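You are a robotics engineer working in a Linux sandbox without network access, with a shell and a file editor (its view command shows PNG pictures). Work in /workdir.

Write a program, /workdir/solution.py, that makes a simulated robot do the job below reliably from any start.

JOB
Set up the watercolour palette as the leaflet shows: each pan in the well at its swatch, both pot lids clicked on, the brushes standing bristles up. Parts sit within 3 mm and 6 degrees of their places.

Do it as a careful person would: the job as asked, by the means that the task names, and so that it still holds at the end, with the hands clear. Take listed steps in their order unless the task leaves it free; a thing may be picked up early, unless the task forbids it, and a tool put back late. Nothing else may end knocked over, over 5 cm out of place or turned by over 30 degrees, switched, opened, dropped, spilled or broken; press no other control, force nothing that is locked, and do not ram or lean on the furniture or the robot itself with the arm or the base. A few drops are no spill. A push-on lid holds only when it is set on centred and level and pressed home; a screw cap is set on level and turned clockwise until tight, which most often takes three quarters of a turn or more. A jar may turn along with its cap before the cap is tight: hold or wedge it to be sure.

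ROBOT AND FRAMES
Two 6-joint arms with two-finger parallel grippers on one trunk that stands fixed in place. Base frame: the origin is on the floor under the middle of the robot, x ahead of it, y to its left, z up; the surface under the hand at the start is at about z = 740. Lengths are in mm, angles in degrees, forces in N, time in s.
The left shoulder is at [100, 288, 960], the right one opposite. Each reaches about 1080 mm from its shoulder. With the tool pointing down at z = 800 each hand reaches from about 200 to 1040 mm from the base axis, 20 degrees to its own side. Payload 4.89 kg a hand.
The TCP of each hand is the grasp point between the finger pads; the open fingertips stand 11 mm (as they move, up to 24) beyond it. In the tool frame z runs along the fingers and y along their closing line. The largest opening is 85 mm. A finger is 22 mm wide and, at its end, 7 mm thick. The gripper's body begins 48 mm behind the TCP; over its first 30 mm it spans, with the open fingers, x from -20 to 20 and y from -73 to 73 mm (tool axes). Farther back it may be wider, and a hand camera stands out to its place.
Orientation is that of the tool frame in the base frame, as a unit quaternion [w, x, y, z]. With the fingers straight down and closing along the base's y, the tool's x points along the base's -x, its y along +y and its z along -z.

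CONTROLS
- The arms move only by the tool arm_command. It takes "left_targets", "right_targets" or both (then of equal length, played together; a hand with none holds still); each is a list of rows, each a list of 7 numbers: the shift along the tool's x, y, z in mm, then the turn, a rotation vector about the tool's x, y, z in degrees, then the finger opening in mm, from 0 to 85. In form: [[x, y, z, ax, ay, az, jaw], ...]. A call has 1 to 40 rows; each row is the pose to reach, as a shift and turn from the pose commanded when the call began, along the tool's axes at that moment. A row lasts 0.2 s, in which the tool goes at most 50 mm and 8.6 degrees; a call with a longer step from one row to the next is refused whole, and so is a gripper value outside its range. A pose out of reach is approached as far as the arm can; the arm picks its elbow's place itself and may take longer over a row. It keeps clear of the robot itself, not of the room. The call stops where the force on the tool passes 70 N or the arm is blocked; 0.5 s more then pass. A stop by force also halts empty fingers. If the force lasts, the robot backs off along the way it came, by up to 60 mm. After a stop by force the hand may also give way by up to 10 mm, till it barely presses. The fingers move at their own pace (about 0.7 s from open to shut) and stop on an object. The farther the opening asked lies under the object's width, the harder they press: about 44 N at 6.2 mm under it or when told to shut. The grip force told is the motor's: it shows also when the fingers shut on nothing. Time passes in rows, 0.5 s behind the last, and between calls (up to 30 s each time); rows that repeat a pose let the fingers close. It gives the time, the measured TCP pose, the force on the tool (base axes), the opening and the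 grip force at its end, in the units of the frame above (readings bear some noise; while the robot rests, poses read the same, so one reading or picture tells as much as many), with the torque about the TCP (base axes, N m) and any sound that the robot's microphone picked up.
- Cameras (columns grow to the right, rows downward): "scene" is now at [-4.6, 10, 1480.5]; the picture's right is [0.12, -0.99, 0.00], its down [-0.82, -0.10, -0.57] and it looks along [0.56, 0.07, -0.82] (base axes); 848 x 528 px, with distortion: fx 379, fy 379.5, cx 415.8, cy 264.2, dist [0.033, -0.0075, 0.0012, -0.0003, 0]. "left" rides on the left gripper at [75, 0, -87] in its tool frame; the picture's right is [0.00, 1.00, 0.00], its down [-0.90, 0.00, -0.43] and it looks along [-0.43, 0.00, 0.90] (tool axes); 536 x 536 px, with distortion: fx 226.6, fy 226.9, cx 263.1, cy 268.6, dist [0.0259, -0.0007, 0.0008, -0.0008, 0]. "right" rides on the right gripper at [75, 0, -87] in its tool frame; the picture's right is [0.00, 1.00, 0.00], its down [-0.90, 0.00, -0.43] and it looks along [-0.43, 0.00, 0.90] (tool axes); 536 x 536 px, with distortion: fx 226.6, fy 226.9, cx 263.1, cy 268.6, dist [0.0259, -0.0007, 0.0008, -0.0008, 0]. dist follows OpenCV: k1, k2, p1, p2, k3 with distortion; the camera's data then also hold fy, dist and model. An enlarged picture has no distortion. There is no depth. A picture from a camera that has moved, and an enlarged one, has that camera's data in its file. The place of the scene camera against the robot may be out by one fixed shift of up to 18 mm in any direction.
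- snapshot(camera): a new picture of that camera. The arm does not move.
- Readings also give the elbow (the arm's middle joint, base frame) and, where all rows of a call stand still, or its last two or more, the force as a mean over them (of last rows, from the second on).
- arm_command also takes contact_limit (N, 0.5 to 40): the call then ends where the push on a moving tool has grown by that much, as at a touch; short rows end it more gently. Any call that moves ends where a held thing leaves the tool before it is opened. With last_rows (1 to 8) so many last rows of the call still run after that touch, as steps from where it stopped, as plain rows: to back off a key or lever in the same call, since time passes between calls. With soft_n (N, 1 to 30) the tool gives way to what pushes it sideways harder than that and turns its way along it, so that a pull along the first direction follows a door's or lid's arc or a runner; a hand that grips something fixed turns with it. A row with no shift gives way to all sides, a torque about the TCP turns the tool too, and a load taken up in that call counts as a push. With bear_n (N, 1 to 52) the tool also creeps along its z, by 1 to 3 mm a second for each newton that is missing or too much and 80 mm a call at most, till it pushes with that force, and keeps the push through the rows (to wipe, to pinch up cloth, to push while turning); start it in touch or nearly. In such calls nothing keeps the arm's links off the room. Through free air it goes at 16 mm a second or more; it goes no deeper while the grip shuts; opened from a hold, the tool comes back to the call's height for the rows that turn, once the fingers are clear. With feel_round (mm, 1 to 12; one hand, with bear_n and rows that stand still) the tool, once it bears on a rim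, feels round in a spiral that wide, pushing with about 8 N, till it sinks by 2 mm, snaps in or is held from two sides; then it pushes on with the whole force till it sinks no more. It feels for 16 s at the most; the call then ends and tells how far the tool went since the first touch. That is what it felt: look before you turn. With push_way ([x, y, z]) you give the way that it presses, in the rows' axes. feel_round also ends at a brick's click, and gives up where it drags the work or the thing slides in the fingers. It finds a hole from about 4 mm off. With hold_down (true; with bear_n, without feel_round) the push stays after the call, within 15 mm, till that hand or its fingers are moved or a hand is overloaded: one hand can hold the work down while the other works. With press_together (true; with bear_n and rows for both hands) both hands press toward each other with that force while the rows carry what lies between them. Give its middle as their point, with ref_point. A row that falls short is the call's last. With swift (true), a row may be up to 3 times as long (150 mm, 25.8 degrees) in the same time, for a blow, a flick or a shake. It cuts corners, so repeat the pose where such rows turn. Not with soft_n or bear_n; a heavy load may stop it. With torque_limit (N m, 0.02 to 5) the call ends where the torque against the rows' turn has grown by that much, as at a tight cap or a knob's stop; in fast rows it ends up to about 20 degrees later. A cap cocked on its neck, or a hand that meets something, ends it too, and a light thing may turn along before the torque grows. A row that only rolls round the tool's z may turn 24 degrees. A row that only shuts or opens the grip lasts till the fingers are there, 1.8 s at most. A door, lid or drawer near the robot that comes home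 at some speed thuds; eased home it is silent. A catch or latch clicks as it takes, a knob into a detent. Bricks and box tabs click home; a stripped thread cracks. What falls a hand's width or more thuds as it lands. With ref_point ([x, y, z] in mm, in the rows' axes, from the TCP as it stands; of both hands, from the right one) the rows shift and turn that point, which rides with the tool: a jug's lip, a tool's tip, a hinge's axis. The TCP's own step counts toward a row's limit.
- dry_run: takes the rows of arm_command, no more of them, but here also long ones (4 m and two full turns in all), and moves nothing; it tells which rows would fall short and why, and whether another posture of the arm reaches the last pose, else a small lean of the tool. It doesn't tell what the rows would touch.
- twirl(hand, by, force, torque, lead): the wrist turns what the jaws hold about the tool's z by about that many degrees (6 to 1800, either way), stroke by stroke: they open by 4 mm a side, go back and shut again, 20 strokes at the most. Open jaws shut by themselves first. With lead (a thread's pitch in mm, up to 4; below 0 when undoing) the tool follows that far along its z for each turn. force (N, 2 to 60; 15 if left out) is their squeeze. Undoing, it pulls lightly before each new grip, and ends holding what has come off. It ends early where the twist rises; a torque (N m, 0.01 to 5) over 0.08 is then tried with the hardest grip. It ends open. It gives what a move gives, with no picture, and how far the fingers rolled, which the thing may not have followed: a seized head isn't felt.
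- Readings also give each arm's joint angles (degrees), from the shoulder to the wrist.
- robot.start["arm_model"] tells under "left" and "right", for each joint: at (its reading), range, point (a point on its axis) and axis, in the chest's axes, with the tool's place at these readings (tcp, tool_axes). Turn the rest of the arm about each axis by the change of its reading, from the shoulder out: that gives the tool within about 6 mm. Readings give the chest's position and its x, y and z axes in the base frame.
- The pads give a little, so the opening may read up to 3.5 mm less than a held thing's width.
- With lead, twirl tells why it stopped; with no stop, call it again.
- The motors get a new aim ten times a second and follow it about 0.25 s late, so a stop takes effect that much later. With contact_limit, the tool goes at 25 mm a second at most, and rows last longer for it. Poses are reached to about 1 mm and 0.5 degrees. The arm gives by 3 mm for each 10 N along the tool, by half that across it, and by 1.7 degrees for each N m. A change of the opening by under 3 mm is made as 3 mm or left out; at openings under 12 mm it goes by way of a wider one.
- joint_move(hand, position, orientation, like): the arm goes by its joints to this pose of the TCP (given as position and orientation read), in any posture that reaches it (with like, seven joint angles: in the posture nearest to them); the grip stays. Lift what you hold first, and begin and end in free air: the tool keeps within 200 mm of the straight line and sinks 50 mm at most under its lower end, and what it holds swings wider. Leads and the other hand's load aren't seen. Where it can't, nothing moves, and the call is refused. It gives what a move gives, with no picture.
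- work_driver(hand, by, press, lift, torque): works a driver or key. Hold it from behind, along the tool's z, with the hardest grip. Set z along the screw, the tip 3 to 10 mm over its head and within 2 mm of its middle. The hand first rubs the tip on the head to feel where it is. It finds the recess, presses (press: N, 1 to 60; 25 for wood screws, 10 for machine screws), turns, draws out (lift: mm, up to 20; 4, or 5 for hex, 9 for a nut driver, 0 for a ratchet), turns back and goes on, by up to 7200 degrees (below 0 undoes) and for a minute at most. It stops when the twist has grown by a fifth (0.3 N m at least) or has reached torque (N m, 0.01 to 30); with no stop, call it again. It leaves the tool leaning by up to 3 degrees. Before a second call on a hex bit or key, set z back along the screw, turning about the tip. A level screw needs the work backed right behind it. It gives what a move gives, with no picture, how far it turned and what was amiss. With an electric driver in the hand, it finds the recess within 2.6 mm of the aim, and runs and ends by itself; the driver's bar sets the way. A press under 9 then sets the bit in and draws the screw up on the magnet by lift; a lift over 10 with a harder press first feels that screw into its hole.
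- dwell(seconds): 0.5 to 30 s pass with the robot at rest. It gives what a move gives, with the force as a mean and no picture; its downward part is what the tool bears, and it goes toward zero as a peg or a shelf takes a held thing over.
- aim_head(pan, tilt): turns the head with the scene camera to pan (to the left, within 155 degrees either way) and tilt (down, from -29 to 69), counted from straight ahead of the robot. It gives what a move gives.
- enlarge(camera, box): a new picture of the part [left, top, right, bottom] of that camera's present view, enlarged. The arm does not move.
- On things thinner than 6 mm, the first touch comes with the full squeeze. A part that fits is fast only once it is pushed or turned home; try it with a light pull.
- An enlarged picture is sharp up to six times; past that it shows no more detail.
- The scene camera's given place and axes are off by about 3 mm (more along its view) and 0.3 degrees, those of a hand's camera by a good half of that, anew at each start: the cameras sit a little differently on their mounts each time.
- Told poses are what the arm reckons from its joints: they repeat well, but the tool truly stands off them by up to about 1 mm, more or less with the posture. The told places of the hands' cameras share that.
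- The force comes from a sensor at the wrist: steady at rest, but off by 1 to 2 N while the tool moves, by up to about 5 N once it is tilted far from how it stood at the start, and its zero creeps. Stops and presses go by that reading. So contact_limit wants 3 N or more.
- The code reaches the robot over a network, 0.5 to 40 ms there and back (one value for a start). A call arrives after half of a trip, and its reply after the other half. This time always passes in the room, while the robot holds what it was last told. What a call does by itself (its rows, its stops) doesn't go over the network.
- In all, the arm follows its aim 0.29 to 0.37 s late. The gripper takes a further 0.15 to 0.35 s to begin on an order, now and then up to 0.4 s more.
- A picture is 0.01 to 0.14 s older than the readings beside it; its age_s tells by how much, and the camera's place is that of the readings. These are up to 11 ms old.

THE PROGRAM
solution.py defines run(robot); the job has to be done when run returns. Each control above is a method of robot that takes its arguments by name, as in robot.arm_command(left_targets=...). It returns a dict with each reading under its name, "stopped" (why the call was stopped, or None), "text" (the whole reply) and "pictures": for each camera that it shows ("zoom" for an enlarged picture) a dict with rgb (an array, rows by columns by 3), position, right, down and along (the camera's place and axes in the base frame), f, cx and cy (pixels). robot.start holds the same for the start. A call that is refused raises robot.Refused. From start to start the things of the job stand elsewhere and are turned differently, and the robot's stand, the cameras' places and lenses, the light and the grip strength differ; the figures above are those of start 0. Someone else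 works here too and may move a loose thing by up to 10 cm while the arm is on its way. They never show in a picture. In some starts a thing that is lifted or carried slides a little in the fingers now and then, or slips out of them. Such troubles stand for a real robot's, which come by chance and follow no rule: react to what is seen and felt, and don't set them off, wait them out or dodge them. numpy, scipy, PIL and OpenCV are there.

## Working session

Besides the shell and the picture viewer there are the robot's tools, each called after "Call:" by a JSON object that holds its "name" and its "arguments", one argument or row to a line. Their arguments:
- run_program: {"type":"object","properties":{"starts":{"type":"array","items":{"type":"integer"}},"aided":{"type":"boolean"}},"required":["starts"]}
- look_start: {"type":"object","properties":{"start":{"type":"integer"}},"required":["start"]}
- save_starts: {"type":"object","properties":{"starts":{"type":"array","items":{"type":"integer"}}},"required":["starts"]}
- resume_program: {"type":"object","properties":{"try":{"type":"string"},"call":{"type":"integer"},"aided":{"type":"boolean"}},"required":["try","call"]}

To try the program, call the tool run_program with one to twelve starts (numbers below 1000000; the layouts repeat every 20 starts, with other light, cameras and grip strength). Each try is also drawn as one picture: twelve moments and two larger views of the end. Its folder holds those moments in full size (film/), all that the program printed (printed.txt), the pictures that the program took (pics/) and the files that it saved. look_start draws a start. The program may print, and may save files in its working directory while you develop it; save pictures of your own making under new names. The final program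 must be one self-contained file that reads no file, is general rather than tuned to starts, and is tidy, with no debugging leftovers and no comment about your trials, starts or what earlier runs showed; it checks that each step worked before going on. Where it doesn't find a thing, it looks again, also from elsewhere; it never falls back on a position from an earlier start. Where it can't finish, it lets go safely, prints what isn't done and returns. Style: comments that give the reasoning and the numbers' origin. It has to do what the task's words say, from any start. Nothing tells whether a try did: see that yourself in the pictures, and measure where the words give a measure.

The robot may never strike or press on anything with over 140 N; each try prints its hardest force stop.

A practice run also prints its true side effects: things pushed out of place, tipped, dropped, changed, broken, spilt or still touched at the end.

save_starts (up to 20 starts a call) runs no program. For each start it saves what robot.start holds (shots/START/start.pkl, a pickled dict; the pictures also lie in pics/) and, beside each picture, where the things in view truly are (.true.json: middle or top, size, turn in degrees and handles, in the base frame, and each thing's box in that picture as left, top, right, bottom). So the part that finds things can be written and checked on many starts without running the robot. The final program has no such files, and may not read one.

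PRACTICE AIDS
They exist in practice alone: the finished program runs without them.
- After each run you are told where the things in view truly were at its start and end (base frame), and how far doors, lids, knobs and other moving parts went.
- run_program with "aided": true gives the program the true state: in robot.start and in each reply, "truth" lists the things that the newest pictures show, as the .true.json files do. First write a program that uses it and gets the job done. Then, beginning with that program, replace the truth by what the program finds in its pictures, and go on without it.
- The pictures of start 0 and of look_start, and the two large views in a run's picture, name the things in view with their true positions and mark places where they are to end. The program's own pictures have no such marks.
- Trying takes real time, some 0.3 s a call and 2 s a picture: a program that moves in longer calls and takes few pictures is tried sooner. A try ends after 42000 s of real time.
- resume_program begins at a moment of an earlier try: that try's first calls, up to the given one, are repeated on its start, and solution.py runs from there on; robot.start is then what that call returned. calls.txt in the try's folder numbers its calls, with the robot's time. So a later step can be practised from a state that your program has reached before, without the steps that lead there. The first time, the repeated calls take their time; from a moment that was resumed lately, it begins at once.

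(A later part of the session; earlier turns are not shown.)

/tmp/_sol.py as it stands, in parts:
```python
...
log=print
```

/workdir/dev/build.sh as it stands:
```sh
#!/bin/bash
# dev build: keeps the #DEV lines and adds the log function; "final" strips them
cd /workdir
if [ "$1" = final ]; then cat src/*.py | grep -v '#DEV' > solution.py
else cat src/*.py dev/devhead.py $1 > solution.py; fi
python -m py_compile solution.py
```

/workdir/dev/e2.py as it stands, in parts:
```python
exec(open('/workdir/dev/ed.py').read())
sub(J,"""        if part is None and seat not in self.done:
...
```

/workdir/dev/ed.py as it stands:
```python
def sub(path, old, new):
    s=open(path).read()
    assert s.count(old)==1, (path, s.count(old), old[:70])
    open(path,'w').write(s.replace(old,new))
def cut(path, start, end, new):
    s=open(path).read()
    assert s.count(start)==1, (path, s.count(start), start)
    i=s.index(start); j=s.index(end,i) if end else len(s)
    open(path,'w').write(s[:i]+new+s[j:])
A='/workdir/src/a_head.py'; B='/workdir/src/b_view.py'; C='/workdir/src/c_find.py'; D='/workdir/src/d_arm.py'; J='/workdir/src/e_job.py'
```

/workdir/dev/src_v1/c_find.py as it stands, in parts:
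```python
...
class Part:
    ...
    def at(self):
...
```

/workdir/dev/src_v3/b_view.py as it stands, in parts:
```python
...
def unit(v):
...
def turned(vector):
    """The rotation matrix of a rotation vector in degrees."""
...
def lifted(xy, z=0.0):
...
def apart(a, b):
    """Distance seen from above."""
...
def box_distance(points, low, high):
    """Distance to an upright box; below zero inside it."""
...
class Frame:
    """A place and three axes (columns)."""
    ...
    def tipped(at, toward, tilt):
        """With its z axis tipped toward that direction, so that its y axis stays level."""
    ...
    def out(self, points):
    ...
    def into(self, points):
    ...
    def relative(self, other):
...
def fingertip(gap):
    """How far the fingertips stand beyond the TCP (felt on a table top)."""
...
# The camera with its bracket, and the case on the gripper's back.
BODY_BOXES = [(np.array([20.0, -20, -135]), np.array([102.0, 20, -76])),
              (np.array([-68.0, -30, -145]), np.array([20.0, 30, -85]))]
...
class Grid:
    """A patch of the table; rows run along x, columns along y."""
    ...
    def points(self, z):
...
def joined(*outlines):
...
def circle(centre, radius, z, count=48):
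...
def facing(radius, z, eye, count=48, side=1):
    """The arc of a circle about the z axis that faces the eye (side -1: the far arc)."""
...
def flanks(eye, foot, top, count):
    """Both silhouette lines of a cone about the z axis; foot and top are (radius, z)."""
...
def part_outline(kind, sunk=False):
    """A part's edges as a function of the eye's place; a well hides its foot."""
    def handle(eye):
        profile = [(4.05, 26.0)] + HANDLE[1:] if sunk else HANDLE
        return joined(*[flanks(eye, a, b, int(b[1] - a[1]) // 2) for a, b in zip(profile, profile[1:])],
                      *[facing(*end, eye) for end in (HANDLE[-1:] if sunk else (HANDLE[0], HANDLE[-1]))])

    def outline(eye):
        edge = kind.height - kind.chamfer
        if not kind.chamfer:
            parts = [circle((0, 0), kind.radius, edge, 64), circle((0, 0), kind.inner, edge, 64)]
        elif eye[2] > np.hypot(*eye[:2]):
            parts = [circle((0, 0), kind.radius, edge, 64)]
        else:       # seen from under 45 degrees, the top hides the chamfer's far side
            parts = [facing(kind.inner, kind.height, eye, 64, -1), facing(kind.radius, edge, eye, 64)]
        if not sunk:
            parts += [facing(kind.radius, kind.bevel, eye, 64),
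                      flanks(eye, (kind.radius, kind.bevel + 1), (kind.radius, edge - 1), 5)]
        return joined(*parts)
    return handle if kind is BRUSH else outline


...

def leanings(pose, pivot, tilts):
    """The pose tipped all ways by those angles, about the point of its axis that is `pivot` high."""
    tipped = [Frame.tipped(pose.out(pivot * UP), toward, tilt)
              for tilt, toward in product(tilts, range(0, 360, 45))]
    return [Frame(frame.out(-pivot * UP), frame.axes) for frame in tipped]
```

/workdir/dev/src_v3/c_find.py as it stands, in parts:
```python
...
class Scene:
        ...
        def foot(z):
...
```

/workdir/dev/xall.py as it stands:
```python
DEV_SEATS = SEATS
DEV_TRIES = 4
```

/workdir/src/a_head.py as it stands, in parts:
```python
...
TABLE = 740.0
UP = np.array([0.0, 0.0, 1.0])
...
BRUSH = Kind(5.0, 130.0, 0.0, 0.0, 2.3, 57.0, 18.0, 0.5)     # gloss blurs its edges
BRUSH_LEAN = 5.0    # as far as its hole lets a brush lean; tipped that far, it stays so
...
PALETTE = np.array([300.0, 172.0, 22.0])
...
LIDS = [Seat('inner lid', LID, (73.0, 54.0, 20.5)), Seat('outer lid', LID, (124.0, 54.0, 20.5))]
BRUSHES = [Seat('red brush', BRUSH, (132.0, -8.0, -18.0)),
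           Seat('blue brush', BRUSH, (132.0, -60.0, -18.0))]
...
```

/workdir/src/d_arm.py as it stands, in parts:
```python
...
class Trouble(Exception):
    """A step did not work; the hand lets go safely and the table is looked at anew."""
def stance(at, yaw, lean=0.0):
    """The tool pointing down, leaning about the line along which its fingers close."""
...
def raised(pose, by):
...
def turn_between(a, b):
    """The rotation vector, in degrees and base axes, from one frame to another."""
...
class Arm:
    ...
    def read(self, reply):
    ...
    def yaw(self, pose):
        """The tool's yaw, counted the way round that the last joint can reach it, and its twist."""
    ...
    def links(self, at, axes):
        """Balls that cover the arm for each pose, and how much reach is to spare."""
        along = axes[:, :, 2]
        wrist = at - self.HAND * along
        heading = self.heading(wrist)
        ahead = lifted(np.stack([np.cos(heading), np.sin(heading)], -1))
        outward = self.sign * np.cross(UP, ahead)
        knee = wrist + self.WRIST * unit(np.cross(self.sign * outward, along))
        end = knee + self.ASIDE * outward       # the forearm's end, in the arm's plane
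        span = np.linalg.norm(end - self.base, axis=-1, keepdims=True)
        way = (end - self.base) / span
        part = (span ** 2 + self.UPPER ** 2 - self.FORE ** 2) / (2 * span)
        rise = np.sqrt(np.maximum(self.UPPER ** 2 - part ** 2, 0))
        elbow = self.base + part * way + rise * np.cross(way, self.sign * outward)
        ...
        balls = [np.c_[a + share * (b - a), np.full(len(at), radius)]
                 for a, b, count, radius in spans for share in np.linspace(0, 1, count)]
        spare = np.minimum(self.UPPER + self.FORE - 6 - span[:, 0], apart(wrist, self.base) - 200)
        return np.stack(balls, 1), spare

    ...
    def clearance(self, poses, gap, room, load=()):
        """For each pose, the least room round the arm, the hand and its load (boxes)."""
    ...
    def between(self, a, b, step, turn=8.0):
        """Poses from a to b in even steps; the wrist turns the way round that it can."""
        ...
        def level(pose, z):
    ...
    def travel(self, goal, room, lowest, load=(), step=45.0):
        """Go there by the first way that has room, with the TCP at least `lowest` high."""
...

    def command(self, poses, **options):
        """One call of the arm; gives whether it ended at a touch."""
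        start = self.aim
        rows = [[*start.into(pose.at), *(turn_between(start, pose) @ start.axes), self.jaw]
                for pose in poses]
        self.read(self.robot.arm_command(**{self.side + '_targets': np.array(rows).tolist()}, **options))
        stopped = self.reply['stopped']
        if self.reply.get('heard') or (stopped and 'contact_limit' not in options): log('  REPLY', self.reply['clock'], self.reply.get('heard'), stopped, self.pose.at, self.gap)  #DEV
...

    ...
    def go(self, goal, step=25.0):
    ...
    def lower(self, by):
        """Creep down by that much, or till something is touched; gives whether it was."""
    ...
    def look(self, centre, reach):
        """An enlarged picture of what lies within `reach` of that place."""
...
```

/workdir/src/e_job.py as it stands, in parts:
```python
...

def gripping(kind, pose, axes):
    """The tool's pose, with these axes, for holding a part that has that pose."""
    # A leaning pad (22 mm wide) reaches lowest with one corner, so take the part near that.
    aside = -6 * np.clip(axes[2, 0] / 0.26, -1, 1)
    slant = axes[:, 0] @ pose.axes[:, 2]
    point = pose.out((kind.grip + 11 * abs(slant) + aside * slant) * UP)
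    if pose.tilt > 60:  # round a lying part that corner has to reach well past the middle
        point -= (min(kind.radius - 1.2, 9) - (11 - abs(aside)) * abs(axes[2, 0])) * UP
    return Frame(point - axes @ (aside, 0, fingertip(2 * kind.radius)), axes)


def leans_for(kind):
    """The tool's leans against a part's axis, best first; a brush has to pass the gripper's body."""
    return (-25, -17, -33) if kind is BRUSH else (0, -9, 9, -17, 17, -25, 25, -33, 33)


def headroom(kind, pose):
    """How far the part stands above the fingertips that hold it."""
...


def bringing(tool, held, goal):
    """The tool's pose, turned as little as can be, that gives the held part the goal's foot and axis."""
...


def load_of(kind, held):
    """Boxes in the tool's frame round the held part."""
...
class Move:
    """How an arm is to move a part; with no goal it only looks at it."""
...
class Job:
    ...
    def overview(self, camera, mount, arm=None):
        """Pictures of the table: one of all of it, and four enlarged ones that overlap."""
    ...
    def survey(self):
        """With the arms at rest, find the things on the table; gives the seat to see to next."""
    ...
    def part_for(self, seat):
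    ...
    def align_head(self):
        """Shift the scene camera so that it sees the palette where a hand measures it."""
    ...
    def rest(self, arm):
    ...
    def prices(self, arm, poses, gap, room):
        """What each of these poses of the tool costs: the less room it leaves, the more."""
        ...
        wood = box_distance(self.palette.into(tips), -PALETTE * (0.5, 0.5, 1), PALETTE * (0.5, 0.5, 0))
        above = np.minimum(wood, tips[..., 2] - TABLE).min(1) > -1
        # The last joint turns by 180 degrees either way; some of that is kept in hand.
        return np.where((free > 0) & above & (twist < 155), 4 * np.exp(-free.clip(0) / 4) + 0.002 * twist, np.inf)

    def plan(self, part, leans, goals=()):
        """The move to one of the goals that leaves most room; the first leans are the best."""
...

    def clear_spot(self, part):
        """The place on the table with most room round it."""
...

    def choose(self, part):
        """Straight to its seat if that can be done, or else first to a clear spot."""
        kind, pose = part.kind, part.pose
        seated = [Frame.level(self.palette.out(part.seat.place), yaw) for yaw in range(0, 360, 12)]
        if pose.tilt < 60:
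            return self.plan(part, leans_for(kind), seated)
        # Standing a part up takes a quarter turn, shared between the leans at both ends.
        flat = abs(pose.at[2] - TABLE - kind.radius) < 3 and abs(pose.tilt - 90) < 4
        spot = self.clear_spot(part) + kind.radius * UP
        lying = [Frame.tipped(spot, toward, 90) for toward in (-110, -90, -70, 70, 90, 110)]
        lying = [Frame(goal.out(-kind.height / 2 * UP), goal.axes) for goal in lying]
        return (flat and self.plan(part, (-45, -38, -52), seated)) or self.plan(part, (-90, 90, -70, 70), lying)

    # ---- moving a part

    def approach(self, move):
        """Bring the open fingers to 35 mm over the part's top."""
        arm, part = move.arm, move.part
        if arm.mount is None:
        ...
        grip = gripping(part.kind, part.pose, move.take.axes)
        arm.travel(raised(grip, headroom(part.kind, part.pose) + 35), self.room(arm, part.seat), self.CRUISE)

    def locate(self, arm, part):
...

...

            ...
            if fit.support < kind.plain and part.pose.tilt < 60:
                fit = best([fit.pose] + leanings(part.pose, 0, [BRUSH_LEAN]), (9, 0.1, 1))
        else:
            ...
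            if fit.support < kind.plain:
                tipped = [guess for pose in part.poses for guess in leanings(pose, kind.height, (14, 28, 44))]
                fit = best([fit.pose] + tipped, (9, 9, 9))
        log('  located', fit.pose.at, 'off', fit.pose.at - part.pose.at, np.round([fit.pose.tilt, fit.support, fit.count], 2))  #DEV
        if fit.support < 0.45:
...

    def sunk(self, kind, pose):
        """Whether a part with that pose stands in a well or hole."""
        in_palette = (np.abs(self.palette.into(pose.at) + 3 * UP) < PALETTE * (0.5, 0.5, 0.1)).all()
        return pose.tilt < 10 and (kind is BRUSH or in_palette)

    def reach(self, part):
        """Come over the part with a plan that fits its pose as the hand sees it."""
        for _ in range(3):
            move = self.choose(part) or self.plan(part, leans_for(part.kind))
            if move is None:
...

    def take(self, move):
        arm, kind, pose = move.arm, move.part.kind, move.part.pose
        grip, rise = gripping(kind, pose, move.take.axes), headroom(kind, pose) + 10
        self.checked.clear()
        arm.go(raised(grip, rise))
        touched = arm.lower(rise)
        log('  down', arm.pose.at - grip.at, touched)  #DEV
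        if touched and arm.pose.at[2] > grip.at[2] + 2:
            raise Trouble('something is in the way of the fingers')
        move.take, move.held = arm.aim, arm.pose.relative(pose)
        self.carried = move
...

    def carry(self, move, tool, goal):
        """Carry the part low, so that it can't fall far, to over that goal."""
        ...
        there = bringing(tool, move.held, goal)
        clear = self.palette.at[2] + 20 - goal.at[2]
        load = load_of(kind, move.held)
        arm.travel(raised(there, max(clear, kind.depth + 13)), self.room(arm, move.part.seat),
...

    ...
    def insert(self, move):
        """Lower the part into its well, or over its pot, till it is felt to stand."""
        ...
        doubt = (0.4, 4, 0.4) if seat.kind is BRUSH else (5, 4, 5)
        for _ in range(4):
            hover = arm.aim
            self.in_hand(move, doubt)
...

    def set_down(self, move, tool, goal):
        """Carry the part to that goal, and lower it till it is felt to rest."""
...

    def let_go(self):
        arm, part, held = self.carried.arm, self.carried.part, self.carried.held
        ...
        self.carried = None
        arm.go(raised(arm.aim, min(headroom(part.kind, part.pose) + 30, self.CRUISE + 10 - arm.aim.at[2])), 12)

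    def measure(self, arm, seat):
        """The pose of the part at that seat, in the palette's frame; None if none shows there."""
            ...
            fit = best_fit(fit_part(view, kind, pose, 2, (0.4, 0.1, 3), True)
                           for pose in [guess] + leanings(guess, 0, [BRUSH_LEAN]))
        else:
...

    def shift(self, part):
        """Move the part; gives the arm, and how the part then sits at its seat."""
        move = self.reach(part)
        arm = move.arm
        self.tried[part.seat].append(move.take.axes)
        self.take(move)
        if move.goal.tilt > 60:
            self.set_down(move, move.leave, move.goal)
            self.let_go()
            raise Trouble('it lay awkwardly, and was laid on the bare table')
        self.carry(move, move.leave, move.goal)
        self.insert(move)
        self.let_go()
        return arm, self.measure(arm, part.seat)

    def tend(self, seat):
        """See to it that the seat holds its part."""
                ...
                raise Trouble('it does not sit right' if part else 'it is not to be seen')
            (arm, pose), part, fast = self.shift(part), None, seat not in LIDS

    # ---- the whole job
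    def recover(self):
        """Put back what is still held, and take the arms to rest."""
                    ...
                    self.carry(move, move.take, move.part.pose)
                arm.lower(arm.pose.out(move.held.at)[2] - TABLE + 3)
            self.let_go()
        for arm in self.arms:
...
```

```bash
cd /workdir; cat > dev/e3.py <<'EOF'
exec(open('/workdir/dev/ed.py').read())
# ---- arm
sub(D,"""        spare = np.minimum(self.UPPER + self.FORE - 6 - span[:, 0], apart(wrist, self.base) - 200)
""","""        # With the wrist within 280 mm of the first joint's axis, the arm meets the robot's body.
        spare = np.minimum(self.UPPER + self.FORE - 6 - span[:, 0], apart(wrist, self.base) - 280)
""")
sub(D,'''    def command(self, poses, **options):
        """One call of the arm; gives whether it ended at a touch."""
        start = self.aim
        rows = [[*start.into(pose.at), *(turn_between(start, pose) @ start.axes), self.jaw]
                for pose in poses]
        self.read(self.robot.arm_command(**{self.side + '_targets': np.array(rows).tolist()}, **options))
''','''    def targets(self, poses):
        rows = [[*self.aim.into(pose.at), *(turn_between(self.aim, pose) @ self.aim.axes), self.jaw]
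                for pose in poses]
        return {self.side + '_targets': np.array(rows).tolist()}

    def reaches(self, corners):
        """Whether the robot itself finds all these poses in reach, one after the other."""
        poses = [pose for a, b in zip([self.aim] + corners, corners)
                 for pose in self.between(a, b, 400.0, 60.0)]
        return 'fall short' not in self.robot.dry_run(**self.targets(poses))['text']

    def command(self, poses, **options):
        """One call of the arm; gives whether it ended at a touch."""
        self.read(self.robot.arm_command(**self.targets(poses), **options))
''')
sub(B,"(np.array([20.0, -20, -135]), np.array([102.0, 20, -76]))","(np.array([20.0, -20, -135]), np.array([95.0, 20, -80]))")
# ---- outlines
cut(B,"    def outline(eye):\n        edge = kind.height - kind.chamfer","    return handle if kind is BRUSH",'''    def end(eye, z, outward, chamfer, inner):
        edge, rise = z - outward * chamfer, outward * (eye[2] - z) / max(np.hypot(*eye[:2]), 1)
        if rise < 0.12:     # turned away from the eye
            return [facing(kind.radius, edge, eye, 64)]
        if not chamfer:
            return [circle((0, 0), kind.radius, z, 64), circle((0, 0), inner, z, 64)]
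        if rise > 1:
            return [circle((0, 0), kind.radius, edge, 64)]
        # Seen from under 45 degrees, the face hides the chamfer's far side.
        return [facing(inner, z, eye, 64, -1), facing(kind.radius, edge, eye, 64)]

    def outline(eye):
        parts = end(eye, kind.height, 1, kind.chamfer, kind.inner)
        if not sunk:
            wall = (kind.radius, kind.bevel + 1), (kind.radius, kind.height - kind.chamfer - 1)
            parts += end(eye, 0, -1, kind.bevel, kind.radius - (kind.bevel or 2.3))
            parts += [flanks(eye, *wall, int(kind.height / 2))]
        return joined(*parts)
''')
cut(B,"def leanings(",None,'''def leanings(pose, tilt):
    """The pose tipped all ways by that angle, about its foot."""
    return [Frame.tipped(pose.at, toward, tilt) for toward in range(0, 360, 45)]


def middle_of(kind, pose):
    return pose.out(kind.height / 2 * UP)


def about(kind, middle):
    """The pose of a part whose middle has that frame."""
    return Frame(middle.out(-kind.height / 2 * UP), middle.axes)


def flipped(kind, pose):
    """In the same place, but with top and foot swapped."""
    return pose.carry(Frame(kind.height * UP, turned([0, 180, 0])))


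def half_height(kind, tilt):
    """How far a part with that tilt reaches over and under its middle."""
    tilt = np.radians(tilt)
    return kind.height / 2 * abs(np.cos(tilt)) + kind.radius * abs(np.sin(tilt))


def tumbles(kind, pose):
    """The ways a part may lean or lie on what that pose rests on."""
    middle = middle_of(kind, pose)
    ground = middle[2] - half_height(kind, pose.tilt)
    return [about(kind, Frame.tipped(lifted(middle, ground + half_height(kind, tilt)), toward, tilt))
            for tilt, step in ((0, 360), (14, 45), (28, 45), (44, 30), (67, 20), (90, 15))
            for toward in range(0, 360, step)]
''')
# ---- job
cut(J,"def gripping(","def leans_for(",'''def gripping(kind, pose, axes):
    """The tool's pose, with these axes, for holding a part that has that pose."""
    # A part that has to be turned over stays on the bare table, so it can be held deeper.
    grip = kind.grip if pose.tilt < 60 or kind is BRUSH else max(kind.height / 2 - 5, 2)
    if axes[:, 2] @ pose.axes[:, 2] > 0.1:
        pose = flipped(kind, pose)
    slant, steep = axes[:, 0] @ pose.axes[:, 2], -axes[:, 2] @ pose.axes[:, 2]
    # A leaning pad (22 mm wide) reaches lowest with one corner, so take the part near that.
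    aside = -6 * np.clip(slant / 0.26, -1, 1)
    point = pose.out((grip + 11 * abs(slant) + aside * slant) * UP)
    if 60 < pose.tilt < 120:    # the other corner has to reach past the axis, but not the table
        across = unit(axes[:, 2] + steep * pose.axes[:, 2])
        point += (min(max(17 * steep, 9), kind.radius - 1.3) - 17 * steep) * across
    return Frame(point - axes @ (aside, 0, fingertip(2 * kind.radius)), axes)


''')
cut(J,"def headroom(","def bringing(",'''def headroom(kind, pose, tool):
    """How far the part stands above the fingertips."""
    tips = tool.out([(x, 0, fingertip(2 * kind.radius)) for x in (-11, 11)])
    return middle_of(kind, pose)[2] + half_height(kind, pose.tilt) - tips[:, 2].min()


''')
cut(J,"    def plan(self, part, leans, goals=()):","    def clear_spot(",'''    def plan(self, part, leans, place=None, tilts=(0,)):
        """The roomiest move that brings the part's middle to that place, with one of these tilts.

        The leans are the tool's against the part's axis, the best first.
        """
        kind, pose, best, cheapest = part.kind, part.pose, None, np.inf
        yaws = range(0, 360, 12)
        for arm, (rank, lean) in product(self.arms, enumerate(leans)):
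            cost = 0.2 * rank + 0.001 * apart(arm.base, pose.at if place is None else (pose.at + place) / 2)
            takes = [gripping(kind, pose, pose.axes @ stance(UP, yaw, lean).axes) for yaw in yaws]
            # The fingers come straight down, so they have to close nearly level.
            takes = [raised(take, headroom(kind, pose, take) if place is None else 0)
                     for take in takes if abs(take.axes[2, 1]) < 0.18 and take.axes[2, 2] < -0.5]
            if cost > cheapest or not takes:
                continue
            room = self.room(arm, part.seat, not self.on_palette(pose))
            price = self.prices(arm, takes, 2 * (kind.radius + self.TAKE), room)
            # After a failure, another side may go better.
            price += [sum(take.axes[:, 1] @ axes[:, 1] > 0.87 for axes in self.tried[part.seat])
                      for take in takes]
            move, cost = Move(arm, part, takes[price.argmin()]), cost + price.min()
            if place is not None and cost < cheapest:
                held = move.take.relative(pose)
                leaves = [stance(place, yaw, lean + tilt) for yaw, tilt in product(yaws, tilts)]
                leaves = [Frame(leave.out(-middle_of(kind, held)), leave.axes) for leave in leaves]
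                room = self.room(arm, part.seat, not self.on_palette(Frame(place)))
                price = self.prices(arm, leaves, 2 * (kind.radius + self.LEAVE), room)
                price += [0.002 * abs(arm.yaw(leave)[0] - arm.yaw(move.take)[0]) for leave in leaves]
                move.leave, cost = leaves[price.argmin()], cost + price.min()
                move.goal = move.leave.carry(held)
            if cost < cheapest and arm.reaches([raised(end, by) for end in (move.take, move.leave)
                                                if end for by in (90, 0, 90)]):
                best, cheapest = move, cost
                info = lean  #DEV
        if best: log('plan', best.arm.side, 'lean', info, 'yaw', np.round([best.arm.yaw(p)[0] for p in (best.take, best.leave) if p]), 'cost', round(cheapest, 2), 'from', pose.at, round(pose.tilt), 'to', best.goal and best.goal.at)  #DEV
        return best

    def on_palette(self, pose):
        return (np.abs(self.palette.into(pose.at))[:2] < PALETTE[:2] / 2).all()

''')
cut(J,"    def choose(self, part):","    # ---- moving a part",'''    def choose(self, part):
        """Straight to its seat if that can be done, or else a quarter turn on a clear spot."""
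        kind, pose = part.kind, part.pose
        seated = self.palette.out(part.seat.place) + kind.height / 2 * UP
        if pose.tilt < 60:
            return self.plan(part, leans_for(kind), seated)
        # Near the table the tool can lean by 50 degrees one way, and by 40 to its camera's side.
        spot, move = self.clear_spot(part), None
        lying = spot + kind.radius * UP, (90, -90)
        if pose.tilt > 120:
            return self.plan(part, (140, -130, -140, 130), *lying)
        if kind is not BRUSH:
            move = self.plan(part, (-40, 50), spot + kind.height / 2 * UP)
        elif abs(pose.at[2] - TABLE - kind.radius) < 3 and abs(pose.tilt - 90) < 4:
            move = self.plan(part, (-45, -52, -40, -60), seated)
        return move or self.plan(part, (-90, 90, -70, 70, -110, 110), *lying)

''')
sub(J,"headroom(part.kind, part.pose) + 35)","headroom(part.kind, part.pose, grip) + 35)")
sub(J,"""        grip, rise = gripping(kind, pose, move.take.axes), headroom(kind, pose) + 10
""","""        grip = gripping(kind, pose, move.take.axes)
        rise = headroom(kind, pose, grip) + 10
""")
sub(J,"""        touched = arm.lower(rise)
        log('  down', arm.pose.at - grip.at, touched)  #DEV
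        if touched and arm.pose.at[2] > grip.at[2] + 2:
            raise Trouble('something is in the way of the fingers')
""","""        arm.lower(rise)
        log('  down', arm.pose.at - grip.at, arm.reply['stopped'])  #DEV
        if arm.pose.at[2] > grip.at[2] + 2.5:
            raise Trouble('the fingers did not get down round it')
""")
sub(J,"min(headroom(part.kind, part.pose) + 30,","min(headroom(part.kind, part.pose, arm.aim) + 30,")
sub(J,"""        clear = self.palette.at[2] + 20 - goal.at[2]
""","""        clear = self.palette.at[2] + 20 - middle_of(kind, goal)[2] + half_height(kind, goal.tilt)
""")
sub(J,"leanings(part.pose, 0, [BRUSH_LEAN])","leanings(part.pose, BRUSH_LEAN)")
sub(J,"leanings(guess, 0, [BRUSH_LEAN])","leanings(guess, BRUSH_LEAN)")
sub(J,"""                tipped = [guess for pose in part.poses for guess in leanings(pose, kind.height, (14, 28, 44))]
                fit = best([fit.pose] + tipped, (9, 9, 9))
""","""                fit = best([fit.pose] + [guess for pose in part.poses for guess in tumbles(kind, pose)], (9, 9, 9))
""")
sub(J,"""        if move.goal.tilt > 60:
            self.set_down""","""        if part.pose.tilt > 60 and not self.on_palette(move.goal):
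            self.set_down""")
sub(J,"""        in_palette = (np.abs(self.palette.into(pose.at) + 3 * UP) < PALETTE * (0.5, 0.5, 0.1)).all()
        return pose.tilt < 10 and (kind is BRUSH or in_palette)
""","""        in_well = self.on_palette(pose) and pose.at[2] < self.palette.at[2] - 1
        return pose.tilt < 10 and (kind is BRUSH or in_well)
""")
sub(J,"""        above = np.minimum(wood, tips[..., 2] - TABLE).min(1) > -1
""","""        above = np.minimum(wood, tips[..., 2] - TABLE).min(1) > -1
        above &= [pose.axes[2, 2] < -0.45 for pose in poses]
""")
EOF
python dev/e3.py && dev/build.sh dev/xall.py; sed -n '/def prices/,/def plan/p' src/e_job.py
```

```text
    def prices(self, arm, poses, gap, room):
        """What each of these poses of the tool costs: the less room it leaves, the more."""
        free = np.minimum(arm.clearance(poses, gap, room),
                          arm.spare([raised(pose, self.CRUISE - pose.at[2]) for pose in poses]))
        twist = np.abs([arm.yaw(pose)[1] for pose in poses])
        tips = np.array([pose.out(box_corners((-11, -gap / 2 - 7, 0), (11, gap / 2 + 7, fingertip(gap))))
                         for pose in poses])
        wood = box_distance(self.palette.into(tips), -PALETTE * (0.5, 0.5, 1), PALETTE * (0.5, 0.5, 0))
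        above = np.minimum(wood, tips[..., 2] - TABLE).min(1) > -1
        above &= [pose.axes[2, 2] < -0.45 for pose in poses]
        # The last joint turns by 180 degrees either way; some of that is kept in hand.
        return np.where((free > 0) & above & (twist < 155), 4 * np.exp(-free.clip(0) / 4) + 0.002 * twist, np.inf)

    def plan(self, part, leans, place=None, tilts=(0,)):
```

```bash
cd /workdir; cat > dev/e4.py <<'EOF'
exec(open('/workdir/dev/ed.py').read())
cut(J,"    def shift(self, part):","    def tend(",'''    def shift(self, part):
        """Move the part to its seat, by way of the table if it has tumbled; gives the arm."""
        for _ in range(5):
            move = self.reach(part)
            self.tried[part.seat].append(move.take.axes)
            self.take(move)
            self.carry(move, move.leave, move.goal)
            if self.on_palette(move.goal):
                self.insert(move)
                self.let_go()
                return move.arm
            self.set_down(move)
            self.let_go()
        raise Trouble('it does not stay upright')

''')
sub(J,"""            (arm, pose), part, fast = self.shift(part), None, seat not in LIDS
""","""            arm, part, fast = self.shift(part), None, seat not in LIDS
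            pose = self.measure(arm, seat)
""")
cut(J,"    def set_down(self, move, tool, goal):","    def let_go(",'''    def set_down(self, move):
        """Lower the part till it is felt to rest."""
        kind, pose = move.part.kind, move.arm.pose.carry(move.held)
        move.arm.lower(middle_of(kind, pose)[2] - half_height(kind, pose.tilt) - TABLE + 3)

''')
sub(J,"                arm.lower(arm.pose.out(move.held.at)[2] - TABLE + 3)\n","                self.set_down(move)\n")
sub(J,"""        for _ in range(3):
            move = self.choose(part) or""","""        for _ in range(4):
            move = self.choose(part) or""")
sub(J,"self.choose(part) or self.plan(part, leans_for(part.kind))","self.choose(part) or self.plan(part, leans_for(part.kind) + (-90, 90, 180))")
EOF
python dev/e4.py
cat > dev/xt.py <<'EOF'
# sabotage helpers: lay parts on their sides, or turn them over
import pickle
SHOTS = []
def keep(tag, arm, part, reach=None):
    kind = part.kind
    view = arm.look(middle_of(kind, part.pose), max(kind.radius, kind.height / 2) + 32)
    d = dict(view.__dict__); d['rgb'] = view.rgb.astype(np.uint8)
    for k in ('told', 'frame', 'tool'): d[k] = (d[k].at, d[k].axes)
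    SHOTS.append((tag, part.seat.name, (part.pose.at, part.pose.axes), d))
    pickle.dump(SHOTS, open('shots.pkl', 'wb'))
def looks(job, tag, part):
    kind = part.kind
    mid = middle_of(kind, part.pose)
    arm = min(job.arms, key=lambda a: apart(a.base, mid) + 1000 * (a.mount is None))
    for o in job.arms:
        if o is not arm: job.rest(o)
    arm.jaw = 2 * kind.radius + 10
    for yaw, lean in ((0, 0), (60, 17), (-60, -17), (110, 0)):
        p = stance(mid + (half_height(kind, part.pose.tilt) + 60) * UP, yaw, lean)
        if arm.clearance([p], arm.jaw, job.room(arm, part.seat))[0] > 5 and arm.reaches([p]):
            arm.travel(p, job.room(arm, part.seat), 860)
            keep(tag, arm, part)
def quarter(job, part, pretend):
    """One turning move, with the part taken for its flipped self."""
    kind = part.kind
    real = job.locate
    def locate(arm, p):
        p.poses = [flipped(kind, q) for q in p.poses]
        keep('pick', arm, p)
        pose = flipped(kind, real(arm, p))
        return Frame.tipped(pose.at, pose.toward, pose.tilt)
    if pretend:
        part.poses = [flipped(kind, q) for q in part.poses[:1]]
        job.locate = locate
    try:
        move = job.reach(part)
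        job.take(move); job.carry(move, move.leave, move.goal); job.set_down(move); job.let_go()
    finally:
        job.locate = real
        if pretend: part.poses = [flipped(kind, part.pose)]
    log('now', part.seat.name, part.pose.at, round(part.pose.tilt, 1), round(part.pose.toward))
def lay_brush(job, part):
    spot = job.clear_spot(part)
    real = job.choose
    job.choose = lambda p: job.plan(p, (-45, -52, -40), spot + 5 * UP, (90, -90))
    move = job.reach(part); job.choose = real
    job.take(move)
    move.arm.go(raised(move.arm.aim, 60))
    move.arm.travel(raised(move.leave, 60), job.room(move.arm, part.seat), 900, load_of(BRUSH, move.held), 30.)
    job.set_down(move); job.let_go()
    log('now', part.seat.name, part.pose.at, round(part.pose.tilt, 1), round(part.pose.toward))
def scene_shot(job):
    job.recover(); job.overview('scene', job.head); log('overview at', job.arms[0].reply['clock'])
EOF
cat dev/xt.py > dev/xt1.py; cat >> dev/xt1.py <<'EOF'
DEV_SEATS = []
def run(robot):
    job = Job(robot); job.recover(); job.align_head(); job.survey()
    pickle.dump((job.head.at,), open('head.pkl', 'wb'))
    names = ['red pan', 'white pan', 'dish', 'inner pot', 'inner lid']
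    parts = [p for n in names for p in job.parts if p.seat.name == n]
    for step in ('lying', 'inverted'):
        for part in parts:
            log('==', step, part.seat.name)
            try:
                if step == 'lying': looks(job, 'upright', part)
                quarter(job, part, True)
                looks(job, step, part)
            except Trouble as e:
                log('TROUBLE', e); job.recover()
        if step == 'lying':
            part = job.part_for(BRUSHES[0])
            try: lay_brush(job, part); looks(job, step, part)
            except Trouble as e: log('TROUBLE', e)
        scene_shot(job)
EOF
dev/build.sh dev/xt1.py
```

```text
(no output)
```

Call:
{"name": "run_program", "arguments": {
  "starts": [1],
  "aided": true
}}

```text
start 1: the program ran to its end; ended at 302 s after 245 calls; force stops 0; side effects: none; picture: runs/025_start1/film.png
truly, at the start (base frame, mm): wooden palette middle [760.0, 131.0, 751.0], turned -89.0 degrees; deep white pan middle [568.0, 380.0, 746.0], turned -98.0 degrees; deep silver pan middle [558.0, 167.0, 746.0], turned 34.0 degrees; deep gold pan middle [594.0, 314.0, 746.0], turned -121.0 degrees; deep copper pan middle [813.0, 345.0, 746.0], turned -87.0 degrees; deep bronze pan middle [623.0, 161.0, 746.0], turned 13.0 degrees; deep red pan middle [634.0, 417.0, 746.0], turned -102.0 degrees; deep pink pan middle [588.0, 233.0, 746.0], turned -83.0 degrees; deep purple pan middle [719.0, 327.0, 746.0], turned 9.0 degrees; deep blue pan middle [632.0, 41.0, 746.0], turned -7.0 degrees; deep teal pan middle [660.0, 325.0, 746.0], turned -88.0 degrees; deep green pan middle [634.0, 470.0, 746.0], turned -89.0 degrees; deep black pan middle [822.0, 397.0, 746.0], turned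 -6.0 degrees; steel water pot middle [789.0, -94.0, 757.0], turned -156.0 degrees; steel water pot middle [674.0, -79.0, 757.0], turned 93.0 degrees; mixing dish middle [614.0, -27.0, 748.0], turned 9.0 degrees
truly, at the end (base frame, mm): wooden palette middle [760.0, 131.0, 751.0], turned -89.0 degrees; deep white pan middle [568.0, 380.0, 746.0], turned -98.0 degrees; deep silver pan middle [558.0, 167.0, 746.0], turned 34.0 degrees; deep gold pan middle [594.0, 314.0, 746.0], turned -121.0 degrees; deep copper pan middle [813.0, 345.0, 746.0], turned -87.0 degrees; deep bronze pan middle [623.0, 161.0, 746.0], turned 13.0 degrees; deep red pan middle [951.0, -132.0, 757.0], turned -126.0 degrees; deep pink pan middle [588.0, 233.0, 746.0], turned -83.0 degrees; deep purple pan middle [719.0, 327.0, 746.0], turned 9.0 degrees; deep blue pan middle [632.0, 41.0, 746.0], turned -7.0 degrees; deep teal pan middle [660.0, 325.0, 746.0], turned -88.0 degrees; deep green pan middle [634.0, 470.0, 746.0], turned -89.0 degrees; deep black pan middle [822.0, 397.0, 746.0], turned -6.0 degrees; steel water pot middle [789.0, -94.0, 757.0], turned -156.0 degrees; steel water pot middle [674.0, -79.0, 757.0], turned 93.0 degrees; mixing dish middle [614.0, -27.0, 748.0], turned 9.0 degrees
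```

```bash
cd /workdir; grep -v "route\|  palette\|brush cost" runs/025_start1/log.txt | cut -c1-200; ls runs/025_start1
```

```text
survey palette [775.52 135.65 762.09] -88.86 1.0 leaflet [921.72 209.13 740.  ] block [ 609.87 -159.8   767.  ] 0.69
calibrated left [  1.32   0.77  -2.28   0.09   0.05  -0.02 -15.38  -4.72  -0.16] 1.14
head shift [-15.46  -4.75  -0.03]
survey palette [760.12 130.96 762.  ] -88.86 1.0 leaflet [906.3  200.99 740.  ] block [ 594.3  -164.44  767.  ] 0.76
cost [0.19 0.2  0.15 0.14 0.17 0.17 0.1  0.12 0.1  0.13 0.15 0.16 0.14 0.18 0.18 0.15 0.24]
== lying red pan
plan left lean -130 yaw [-12. -36.] cost 2.53 from [633. 416. 752.] 180 to [ 947.15 -126.47  756.5 ]
  located [634.66 416.87 739.98] off [ 1.66  0.87 -0.02] [  0.25   0.93 158.  ]
  down [-0.32  0.09  0.21] None
  gripped 32.9 33.2 [-0.8, 0.4, -0.3]
now red pan [ 956.44 -133.49  756.87] 90.0 144
== lying white pan
plan left lean 180 yaw [12.] cost 2.81 from [566. 378. 752.] 180 to None
  located [568.09 379.94 740.76] off [2.09 1.94 0.76] [  0.03   0.98 165.  ]
plan left lean 180 yaw [12.] cost 2.85 from [568.09 379.94 752.76] 180 to None
  located [567.74 379.71 740.38] off [-0.36 -0.23 -0.38] [  0.02   1.   164.  ]
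plan left lean 180 yaw [13.] cost 2.85 from [567.74 379.71 752.38] 180 to None
  located [568.07 379.67 740.58] off [ 0.33 -0.04  0.2 ] [  0.03   0.99 165.  ]
plan left lean 180 yaw [10.] cost 2.85 from [568.07 379.67 752.58] 180 to None
  located [567.97 379.68 740.53] off [-0.1   0.01 -0.05] [  0.04   0.99 164.  ]
TROUBLE no hand has room for it
== lying dish
plan left lean 180 yaw [-24.] cost 2.92 from [612.62 -26.82 756.  ] 180 to None
  located [613.67 -27.23 740.1 ] off [ 1.05 -0.41  0.1 ] [  0.18   0.95 167.  ]
plan left lean 180 yaw [-26.] cost 2.92 from [613.67 -27.23 756.1 ] 180 to None
  located [613.78 -27.19 740.24] off [0.11 0.04 0.14] [  0.2    0.95 166.  ]
plan left lean 180 yaw [-26.] cost 2.92 from [613.78 -27.19 756.24] 180 to None
  located [613.89 -27.3  740.19] off [ 0.11 -0.11 -0.05] [  0.19   0.96 166.  ]
plan left lean 180 yaw [-27.] cost 2.91 from [613.89 -27.3  756.19] 180 to None
  located [613.8  -27.13 740.33] off [-0.09  0.16  0.14] [  0.54   0.8  167.  ]
TROUBLE no hand has room for it
== lying inner pot
plan left lean 180 yaw [-36.] cost 3.05 from [673.07 -80.35 774.  ] 180 to None
  located [673.74 -79.87 740.08] off [0.67 0.48 0.08] [  0.07   0.91 186.  ]
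plan left lean 180 yaw [-32.] cost 3.04 from [673.74 -79.87 774.08] 180 to None
  located [673.71 -79.9  739.9 ] off [-0.04 -0.03 -0.18] [  0.07   0.91 186.  ]
plan left lean 180 yaw [-25.] cost 3.05 from [673.71 -79.9  773.9 ] 180 to None
  located [673.58 -80.12 739.9 ] off [-0.13 -0.22  0.  ] [  0.06   0.91 186.  ]
plan left lean 180 yaw [-26.] cost 3.05 from [673.58 -80.12 773.9 ] 180 to None
  located [673.48 -79.99 739.87] off [-0.1   0.12 -0.03] [  0.09   0.91 186.  ]
TROUBLE no hand has room for it
== lying inner lid
plan right lean 180 yaw [12.] cost 3.02 from [ 836.03 -183.23  751.1 ] 180 to None
calibrated right [ 0.47 -0.15  2.21 -0.01  0.08  0.02  0.72  0.43 -0.22] 1.67
  located [ 838.   -183.26  739.46] off [ 1.98 -0.03 -0.54] [ 0.04  0.92 97.  ]
plan right lean 180 yaw [5.] cost 3.02 from [ 838.   -183.26  750.56] 180 to None
  located [ 837.86 -183.45  739.59] off [-0.15 -0.19  0.13] [ 0.05  0.94 97.  ]
plan right lean 180 yaw [4.] cost 3.02 from [ 837.86 -183.45  750.69] 180 to None
  located [ 837.89 -183.41  739.64] off [0.03 0.04 0.05] [ 0.03  0.93 97.  ]
plan right lean 180 yaw [12.] cost 3.03 from [ 837.89 -183.41  750.74] 180 to None
  located [ 837.63 -183.23  739.54] off [-0.26  0.18 -0.1 ] [ 0.03  0.93 97.  ]
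TROUBLE no hand has room for it
plan right lean -25 yaw [12.] cost 0.57 from [ 566.79 -169.71  747.01] 0 to None
  located [ 567.68 -168.82  747.01] off [0.88 0.89 0.  ] [ 0.08  0.96 81.  ]
plan right lean -25 yaw [11.] cost 0.57 from [ 567.68 -168.82  747.01] 0 to None
  located [ 567.4  -168.96  747.01] off [-0.27 -0.14  0.  ] [ 0.08  0.91 81.  ]
plan right lean -25 yaw [19.] cost 0.58 from [ 567.4  -168.96  747.01] 0 to None
  located [ 567.73 -168.73  747.01] off [0.33 0.23 0.  ] [ 0.02  0.88 81.  ]
plan right lean -25 yaw [8.] cost 0.58 from [ 567.73 -168.73  747.01] 0 to None
  located [ 567.5  -169.52  747.01] off [-0.23 -0.78  0.  ] [ 0.19  0.84 81.  ]
TROUBLE no hand has room for it
overview at 182.9
== inverted red pan
TROUBLE no hand has room for it
== inverted white pan
plan left lean 180 yaw [13.] cost 2.85 from [567.97 379.68 752.53] 180 to None
  located [568.13 379.8  740.49] off [ 0.15  0.12 -0.05] [  0.04   0.99 164.  ]
plan left lean 180 yaw [9.] cost 2.85 from [568.13 379.8  752.49] 180 to None
  located [568.03 379.86 740.53] off [-0.1   0.05  0.05] [  0.04   0.97 164.  ]
plan left lean 180 yaw [7.] cost 2.86 from [568.03 379.86 752.53] 180 to None
  located [567.95 379.78 740.49] off [-0.08 -0.08 -0.04] [  0.05   0.99 164.  ]
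plan left lean 180 yaw [13.] cost 2.85 from [567.95 379.78 752.49] 180 to None
  located [567.91 379.81 740.71] off [-0.04  0.03  0.22] [  0.06   0.99 165.  ]
TROUBLE no hand has room for it
== inverted dish
plan right lean 180 yaw [24.] cost 2.9 from [613.8  -27.13 756.33] 180 to None
  located [614.48 -26.36 739.58] off [ 0.68  0.78 -0.75] [  0.06   0.98 167.  ]
plan right lean 180 yaw [20.] cost 2.91 from [614.48 -26.36 755.58] 180 to None
  located [614.48 -26.17 739.89] off [-0.    0.18  0.32] [  0.01   0.97 167.  ]
plan right lean 180 yaw [20.] cost 2.91 from [614.48 -26.17 755.89] 180 to None
  located [614.52 -26.2  740.04] off [ 0.04 -0.03  0.14] [  0.16   0.95 166.  ]
plan right lean 180 yaw [21.] cost 2.9 from [614.52 -26.2  756.04] 180 to None
  located [614.56 -26.55 739.83] off [ 0.04 -0.35 -0.21] [  0.07   0.97 167.  ]
TROUBLE no hand has room for it
== inverted inner pot
plan right lean 180 yaw [16.] cost 2.91 from [673.48 -79.99 773.87] 180 to None
  located [674.42 -79.14 739.61] off [ 0.94  0.85 -0.26] [  0.11   0.93 186.  ]
plan right lean 180 yaw [16.] cost 2.91 from [674.42 -79.14 773.61] 180 to None
  located [674.39 -79.05 739.9 ] off [-0.03  0.09  0.29] [  0.08   0.94 186.  ]
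plan right lean 180 yaw [17.] cost 2.91 from [674.39 -79.05 773.9 ] 180 to None
  located [674.67 -78.95 739.69] off [ 0.28  0.1  -0.21] [  0.12   0.94 186.  ]
plan right lean 180 yaw [16.] cost 2.91 from [674.67 -78.95 773.69] 180 to None
  located [674.06 -79.03 739.69] off [-0.61 -0.08 -0.  ] [  0.06   0.93 186.  ]
TROUBLE no hand has room for it
== inverted inner lid
plan right lean 180 yaw [6.] cost 3.02 from [ 837.63 -183.23  750.64] 180 to None
  located [ 837.96 -183.19  739.63] off [0.33 0.04 0.09] [ 0.09  0.92 97.  ]
plan right lean 180 yaw [12.] cost 3.03 from [ 837.96 -183.19  750.73] 180 to None
  located [ 837.6  -183.36  739.5 ] off [-0.35 -0.17 -0.12] [ 0.07  0.93 97.  ]
plan right lean 180 yaw [6.] cost 3.02 from [ 837.6  -183.36  750.6 ] 180 to None
  located [ 837.71 -183.26  739.66] off [0.11 0.11 0.15] [ 0.02  0.94 97.  ]
plan right lean 180 yaw [10.] cost 3.02 from [ 837.71 -183.26  750.76] 180 to None
  located [ 837.62 -183.11  739.57] off [-0.1   0.15 -0.09] [ 0.05  0.92 97.  ]
TROUBLE no hand has room for it
overview at 244.3
calls.txt
film
film.png
head.pkl
log.txt
pics
printed.txt
shots.pkl
solution.py
```

```bash
cd /workdir; cat > dev/e5.py <<'EOF'
exec(open('/workdir/dev/ed.py').read())
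sub(J,"""        above &= [pose.axes[2, 2] < -0.45 for pose in poses]
""","")
sub(J,"def leans_for(kind):",'''def holds(pose, lean):
    """The tool's axes with that lean against a part's axis; coming straight down, it closes level."""
    axes = [pose.axes @ stance(UP, yaw, lean).axes for yaw in range(0, 360, 12)]
    return [each for each in axes if abs(each[2, 1]) < 0.18 and each[2, 2] < -0.45]


def quarter_leans(kind):
    """For standing a part up: near the table the tool can lean by 50, to its camera's side by 40."""
    return (-45, -52, -40) if kind is BRUSH else (-40, 50)


def leans_for(kind):''')
cut(J,"    def plan(self, part, leans,","    # ---- moving a part",'''    def plan(self, part, leans, goals=None):
        """The move to one of the goals that leaves most room; the first leans are the best."""
        kind, pose, best, cheapest = part.kind, part.pose, None, np.inf
        for arm, (rank, lean) in product(self.arms, enumerate(leans)):
            takes = [gripping(kind, pose, axes) for axes in holds(pose, lean)]
            ends = [(goal, axes) for goal in goals or () for axes in holds(goal, lean)]
            cost = 0.2 * rank + 0.001 * np.mean([apart(arm.base, p.at) for p in [pose, *(goals or ())[:1]]])
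            if goals is None:
                takes = [raised(take, headroom(kind, pose, take)) for take in takes]
            if cost > cheapest or not takes or not (ends or goals is None):
                continue
            room = self.room(arm, part.seat, not self.on_palette(pose))
            price = self.prices(arm, takes, 2 * (kind.radius + self.TAKE), room)
            # After a failure, another side may go better.
            price += [sum(take.axes[:, 1] @ axes[:, 1] > 0.87 for axes in self.tried[part.seat])
                      for take in takes]
            move, cost = Move(arm, part, takes[price.argmin()]), cost + price.min()
            if goals and cost < cheapest:
                held = move.take.relative(pose)
                leaves = [Frame(goal.at - axes @ held.at, axes) for goal, axes in ends]
                room = self.room(arm, part.seat, not self.on_palette(goals[0]))
                price = self.prices(arm, leaves, 2 * (kind.radius + self.LEAVE), room)
                price += [0.002 * (abs(arm.yaw(leave)[0] - arm.yaw(move.take)[0]) + apart(goal.at, goals[0].at) / 2)
                          for leave, (goal, _) in zip(leaves, ends)]
                move.leave, move.goal, cost = leaves[price.argmin()], ends[price.argmin()][0], cost + price.min()
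            if cost < cheapest and arm.reaches([raised(end, by) for end in (move.take, move.leave)
                                                if end for by in (90, 0, 90)]):
                best, cheapest = move, cost
                info = lean  #DEV
        if best: log('plan', best.arm.side, 'lean', info, 'yaw', np.round([best.arm.yaw(p)[0] for p in (best.take, best.leave) if p]), 'cost', round(cheapest, 2), 'from', pose.at, round(pose.tilt), round(pose.toward), 'to', best.goal and best.goal.at)  #DEV
        return best

    def on_palette(self, pose):
        return (np.abs(self.palette.into(pose.at))[:2] < PALETTE[:2] / 2).all()

    def clear_spots(self, part):
        """Some places on the table with room round them, the roomiest and nearest first."""
        grid = Grid(self.table.low, self.table.high, 20.0).points(TABLE).reshape(-1, 3)
        things = self.room(self.arms[0], part.seat).balls
        room = np.min([apart(grid[:, None], things[things[:, 2] < self.CRUISE]).min(1),
                       box_distance(self.palette.into(grid)[:, :2], -PALETTE[:2] / 2, PALETTE[:2] / 2),
                       -box_distance(grid[:, :2], self.table.low, self.table.high) - 30], 0)
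        grid, room = (each[room > half_height(part.kind, 45) + 25] for each in (grid, room))
        spots = []
        for spot in grid[np.argsort(0.1 * apart(grid, part.pose.at) - np.minimum(room, 90))]:
            if all(apart(spot, other) > 100 for other in spots):
                spots.append(spot)
        return spots[:6]

    def layings(self, part, spots):
        """Poses on its side at these spots, from which a hand could then stand the part up."""
        kind = part.kind
        goals = [about(kind, Frame.tipped(spot + kind.radius * UP, toward, 90))
                 for spot, toward in product(spots, range(0, 360, 30))]
        price = np.min([self.prices(arm, [gripping(kind, goal, holds(goal, lean)[0]) for goal in goals],
                                    2 * (kind.radius + self.TAKE), self.room(arm, part.seat))
                        for arm, lean in product(self.arms, quarter_leans(kind)[:2])], 0) if goals else []
        return [goal for goal, each in zip(goals, price) if each < 2]

    def choose(self, part):
        """Straight to its seat if that can be done, or else by quarter turns on the bare table."""
        kind, pose, move = part.kind, part.pose, None
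        seated = [Frame(self.palette.out(part.seat.place))]
        if pose.tilt < 60:
            return self.plan(part, leans_for(kind), seated)
        spots = self.clear_spots(part)
        if pose.tilt > 120:
            return self.plan(part, (140, -130, -140, 130), self.layings(part, spots))
        if kind is not BRUSH:
            move = self.plan(part, quarter_leans(kind), [Frame(spot) for spot in spots])
        elif abs(pose.at[2] - TABLE - kind.radius) < 3 and abs(pose.tilt - 90) < 4:
            move = self.plan(part, quarter_leans(kind), seated)
        return move or self.plan(part, (-90, 90, -70, 70, -110, 110), self.layings(part, spots))

''')
EOF
python dev/e5.py
python - <<'EOF'
s=open('/workdir/dev/xt.py').read()
s=s.replace("""    spot = job.clear_spot(part)
""","""    goals = job.layings(part, job.clear_spots(part))
""").replace("spot + 5 * UP, (90, -90))","goals)")
open('/workdir/dev/xt.py','w').write(s)
t=open('/workdir/dev/xt1.py').read(); open('/workdir/dev/xt1b.py','w').write(t[t.index('DEV_SEATS = []'):])
EOF
cat dev/xt.py dev/xt1b.py > dev/xt1.py; dev/build.sh dev/xt1.py
```

```text
(no output)
```

Call:
{"name": "run_program", "arguments": {
  "starts": [1],
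  "aided": true
}}

```text
start 1: the program ran to its end; ended at 320 s after 250 calls; force stops 0; side effects: none; picture: runs/026_start1/film.png
truly, at the start (base frame, mm): wooden palette middle [760.0, 131.0, 751.0], turned -89.0 degrees; deep white pan middle [568.0, 380.0, 746.0], turned -98.0 degrees; deep silver pan middle [558.0, 167.0, 746.0], turned 34.0 degrees; deep gold pan middle [594.0, 314.0, 746.0], turned -121.0 degrees; deep copper pan middle [813.0, 345.0, 746.0], turned -87.0 degrees; deep bronze pan middle [623.0, 161.0, 746.0], turned 13.0 degrees; deep red pan middle [634.0, 417.0, 746.0], turned -102.0 degrees; deep pink pan middle [588.0, 233.0, 746.0], turned -83.0 degrees; deep purple pan middle [719.0, 327.0, 746.0], turned 9.0 degrees; deep blue pan middle [632.0, 41.0, 746.0], turned -7.0 degrees; deep teal pan middle [660.0, 325.0, 746.0], turned -88.0 degrees; deep green pan middle [634.0, 470.0, 746.0], turned -89.0 degrees; deep black pan middle [822.0, 397.0, 746.0], turned -6.0 degrees; steel water pot middle [789.0, -94.0, 757.0], turned -156.0 degrees; steel water pot middle [674.0, -79.0, 757.0], turned 93.0 degrees; mixing dish middle [614.0, -27.0, 748.0], turned 9.0 degrees
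truly, at the end (base frame, mm): wooden palette middle [760.0, 131.0, 751.0], turned -89.0 degrees; deep white pan middle [572.0, 90.0, 757.0], turned -120.0 degrees; deep silver pan middle [558.0, 167.0, 746.0], turned 34.0 degrees; deep gold pan middle [594.0, 314.0, 746.0], turned -121.0 degrees; deep copper pan middle [813.0, 345.0, 746.0], turned -87.0 degrees; deep bronze pan middle [623.0, 161.0, 746.0], turned 13.0 degrees; deep red pan middle [634.0, 417.0, 746.0], turned -102.0 degrees; deep pink pan middle [588.0, 233.0, 746.0], turned -83.0 degrees; deep purple pan middle [719.0, 327.0, 746.0], turned 9.0 degrees; deep blue pan middle [632.0, 41.0, 746.0], turned -7.0 degrees; deep teal pan middle [660.0, 325.0, 746.0], turned -88.0 degrees; deep green pan middle [634.0, 470.0, 746.0], turned -89.0 degrees; deep black pan middle [822.0, 397.0, 746.0], turned -6.0 degrees; steel water pot middle [789.0, -94.0, 757.0], turned -156.0 degrees; steel water pot middle [674.0, -79.0, 757.0], turned 93.0 degrees; mixing dish middle [591.0, -49.0, 762.0], turned -60.0 degrees
```

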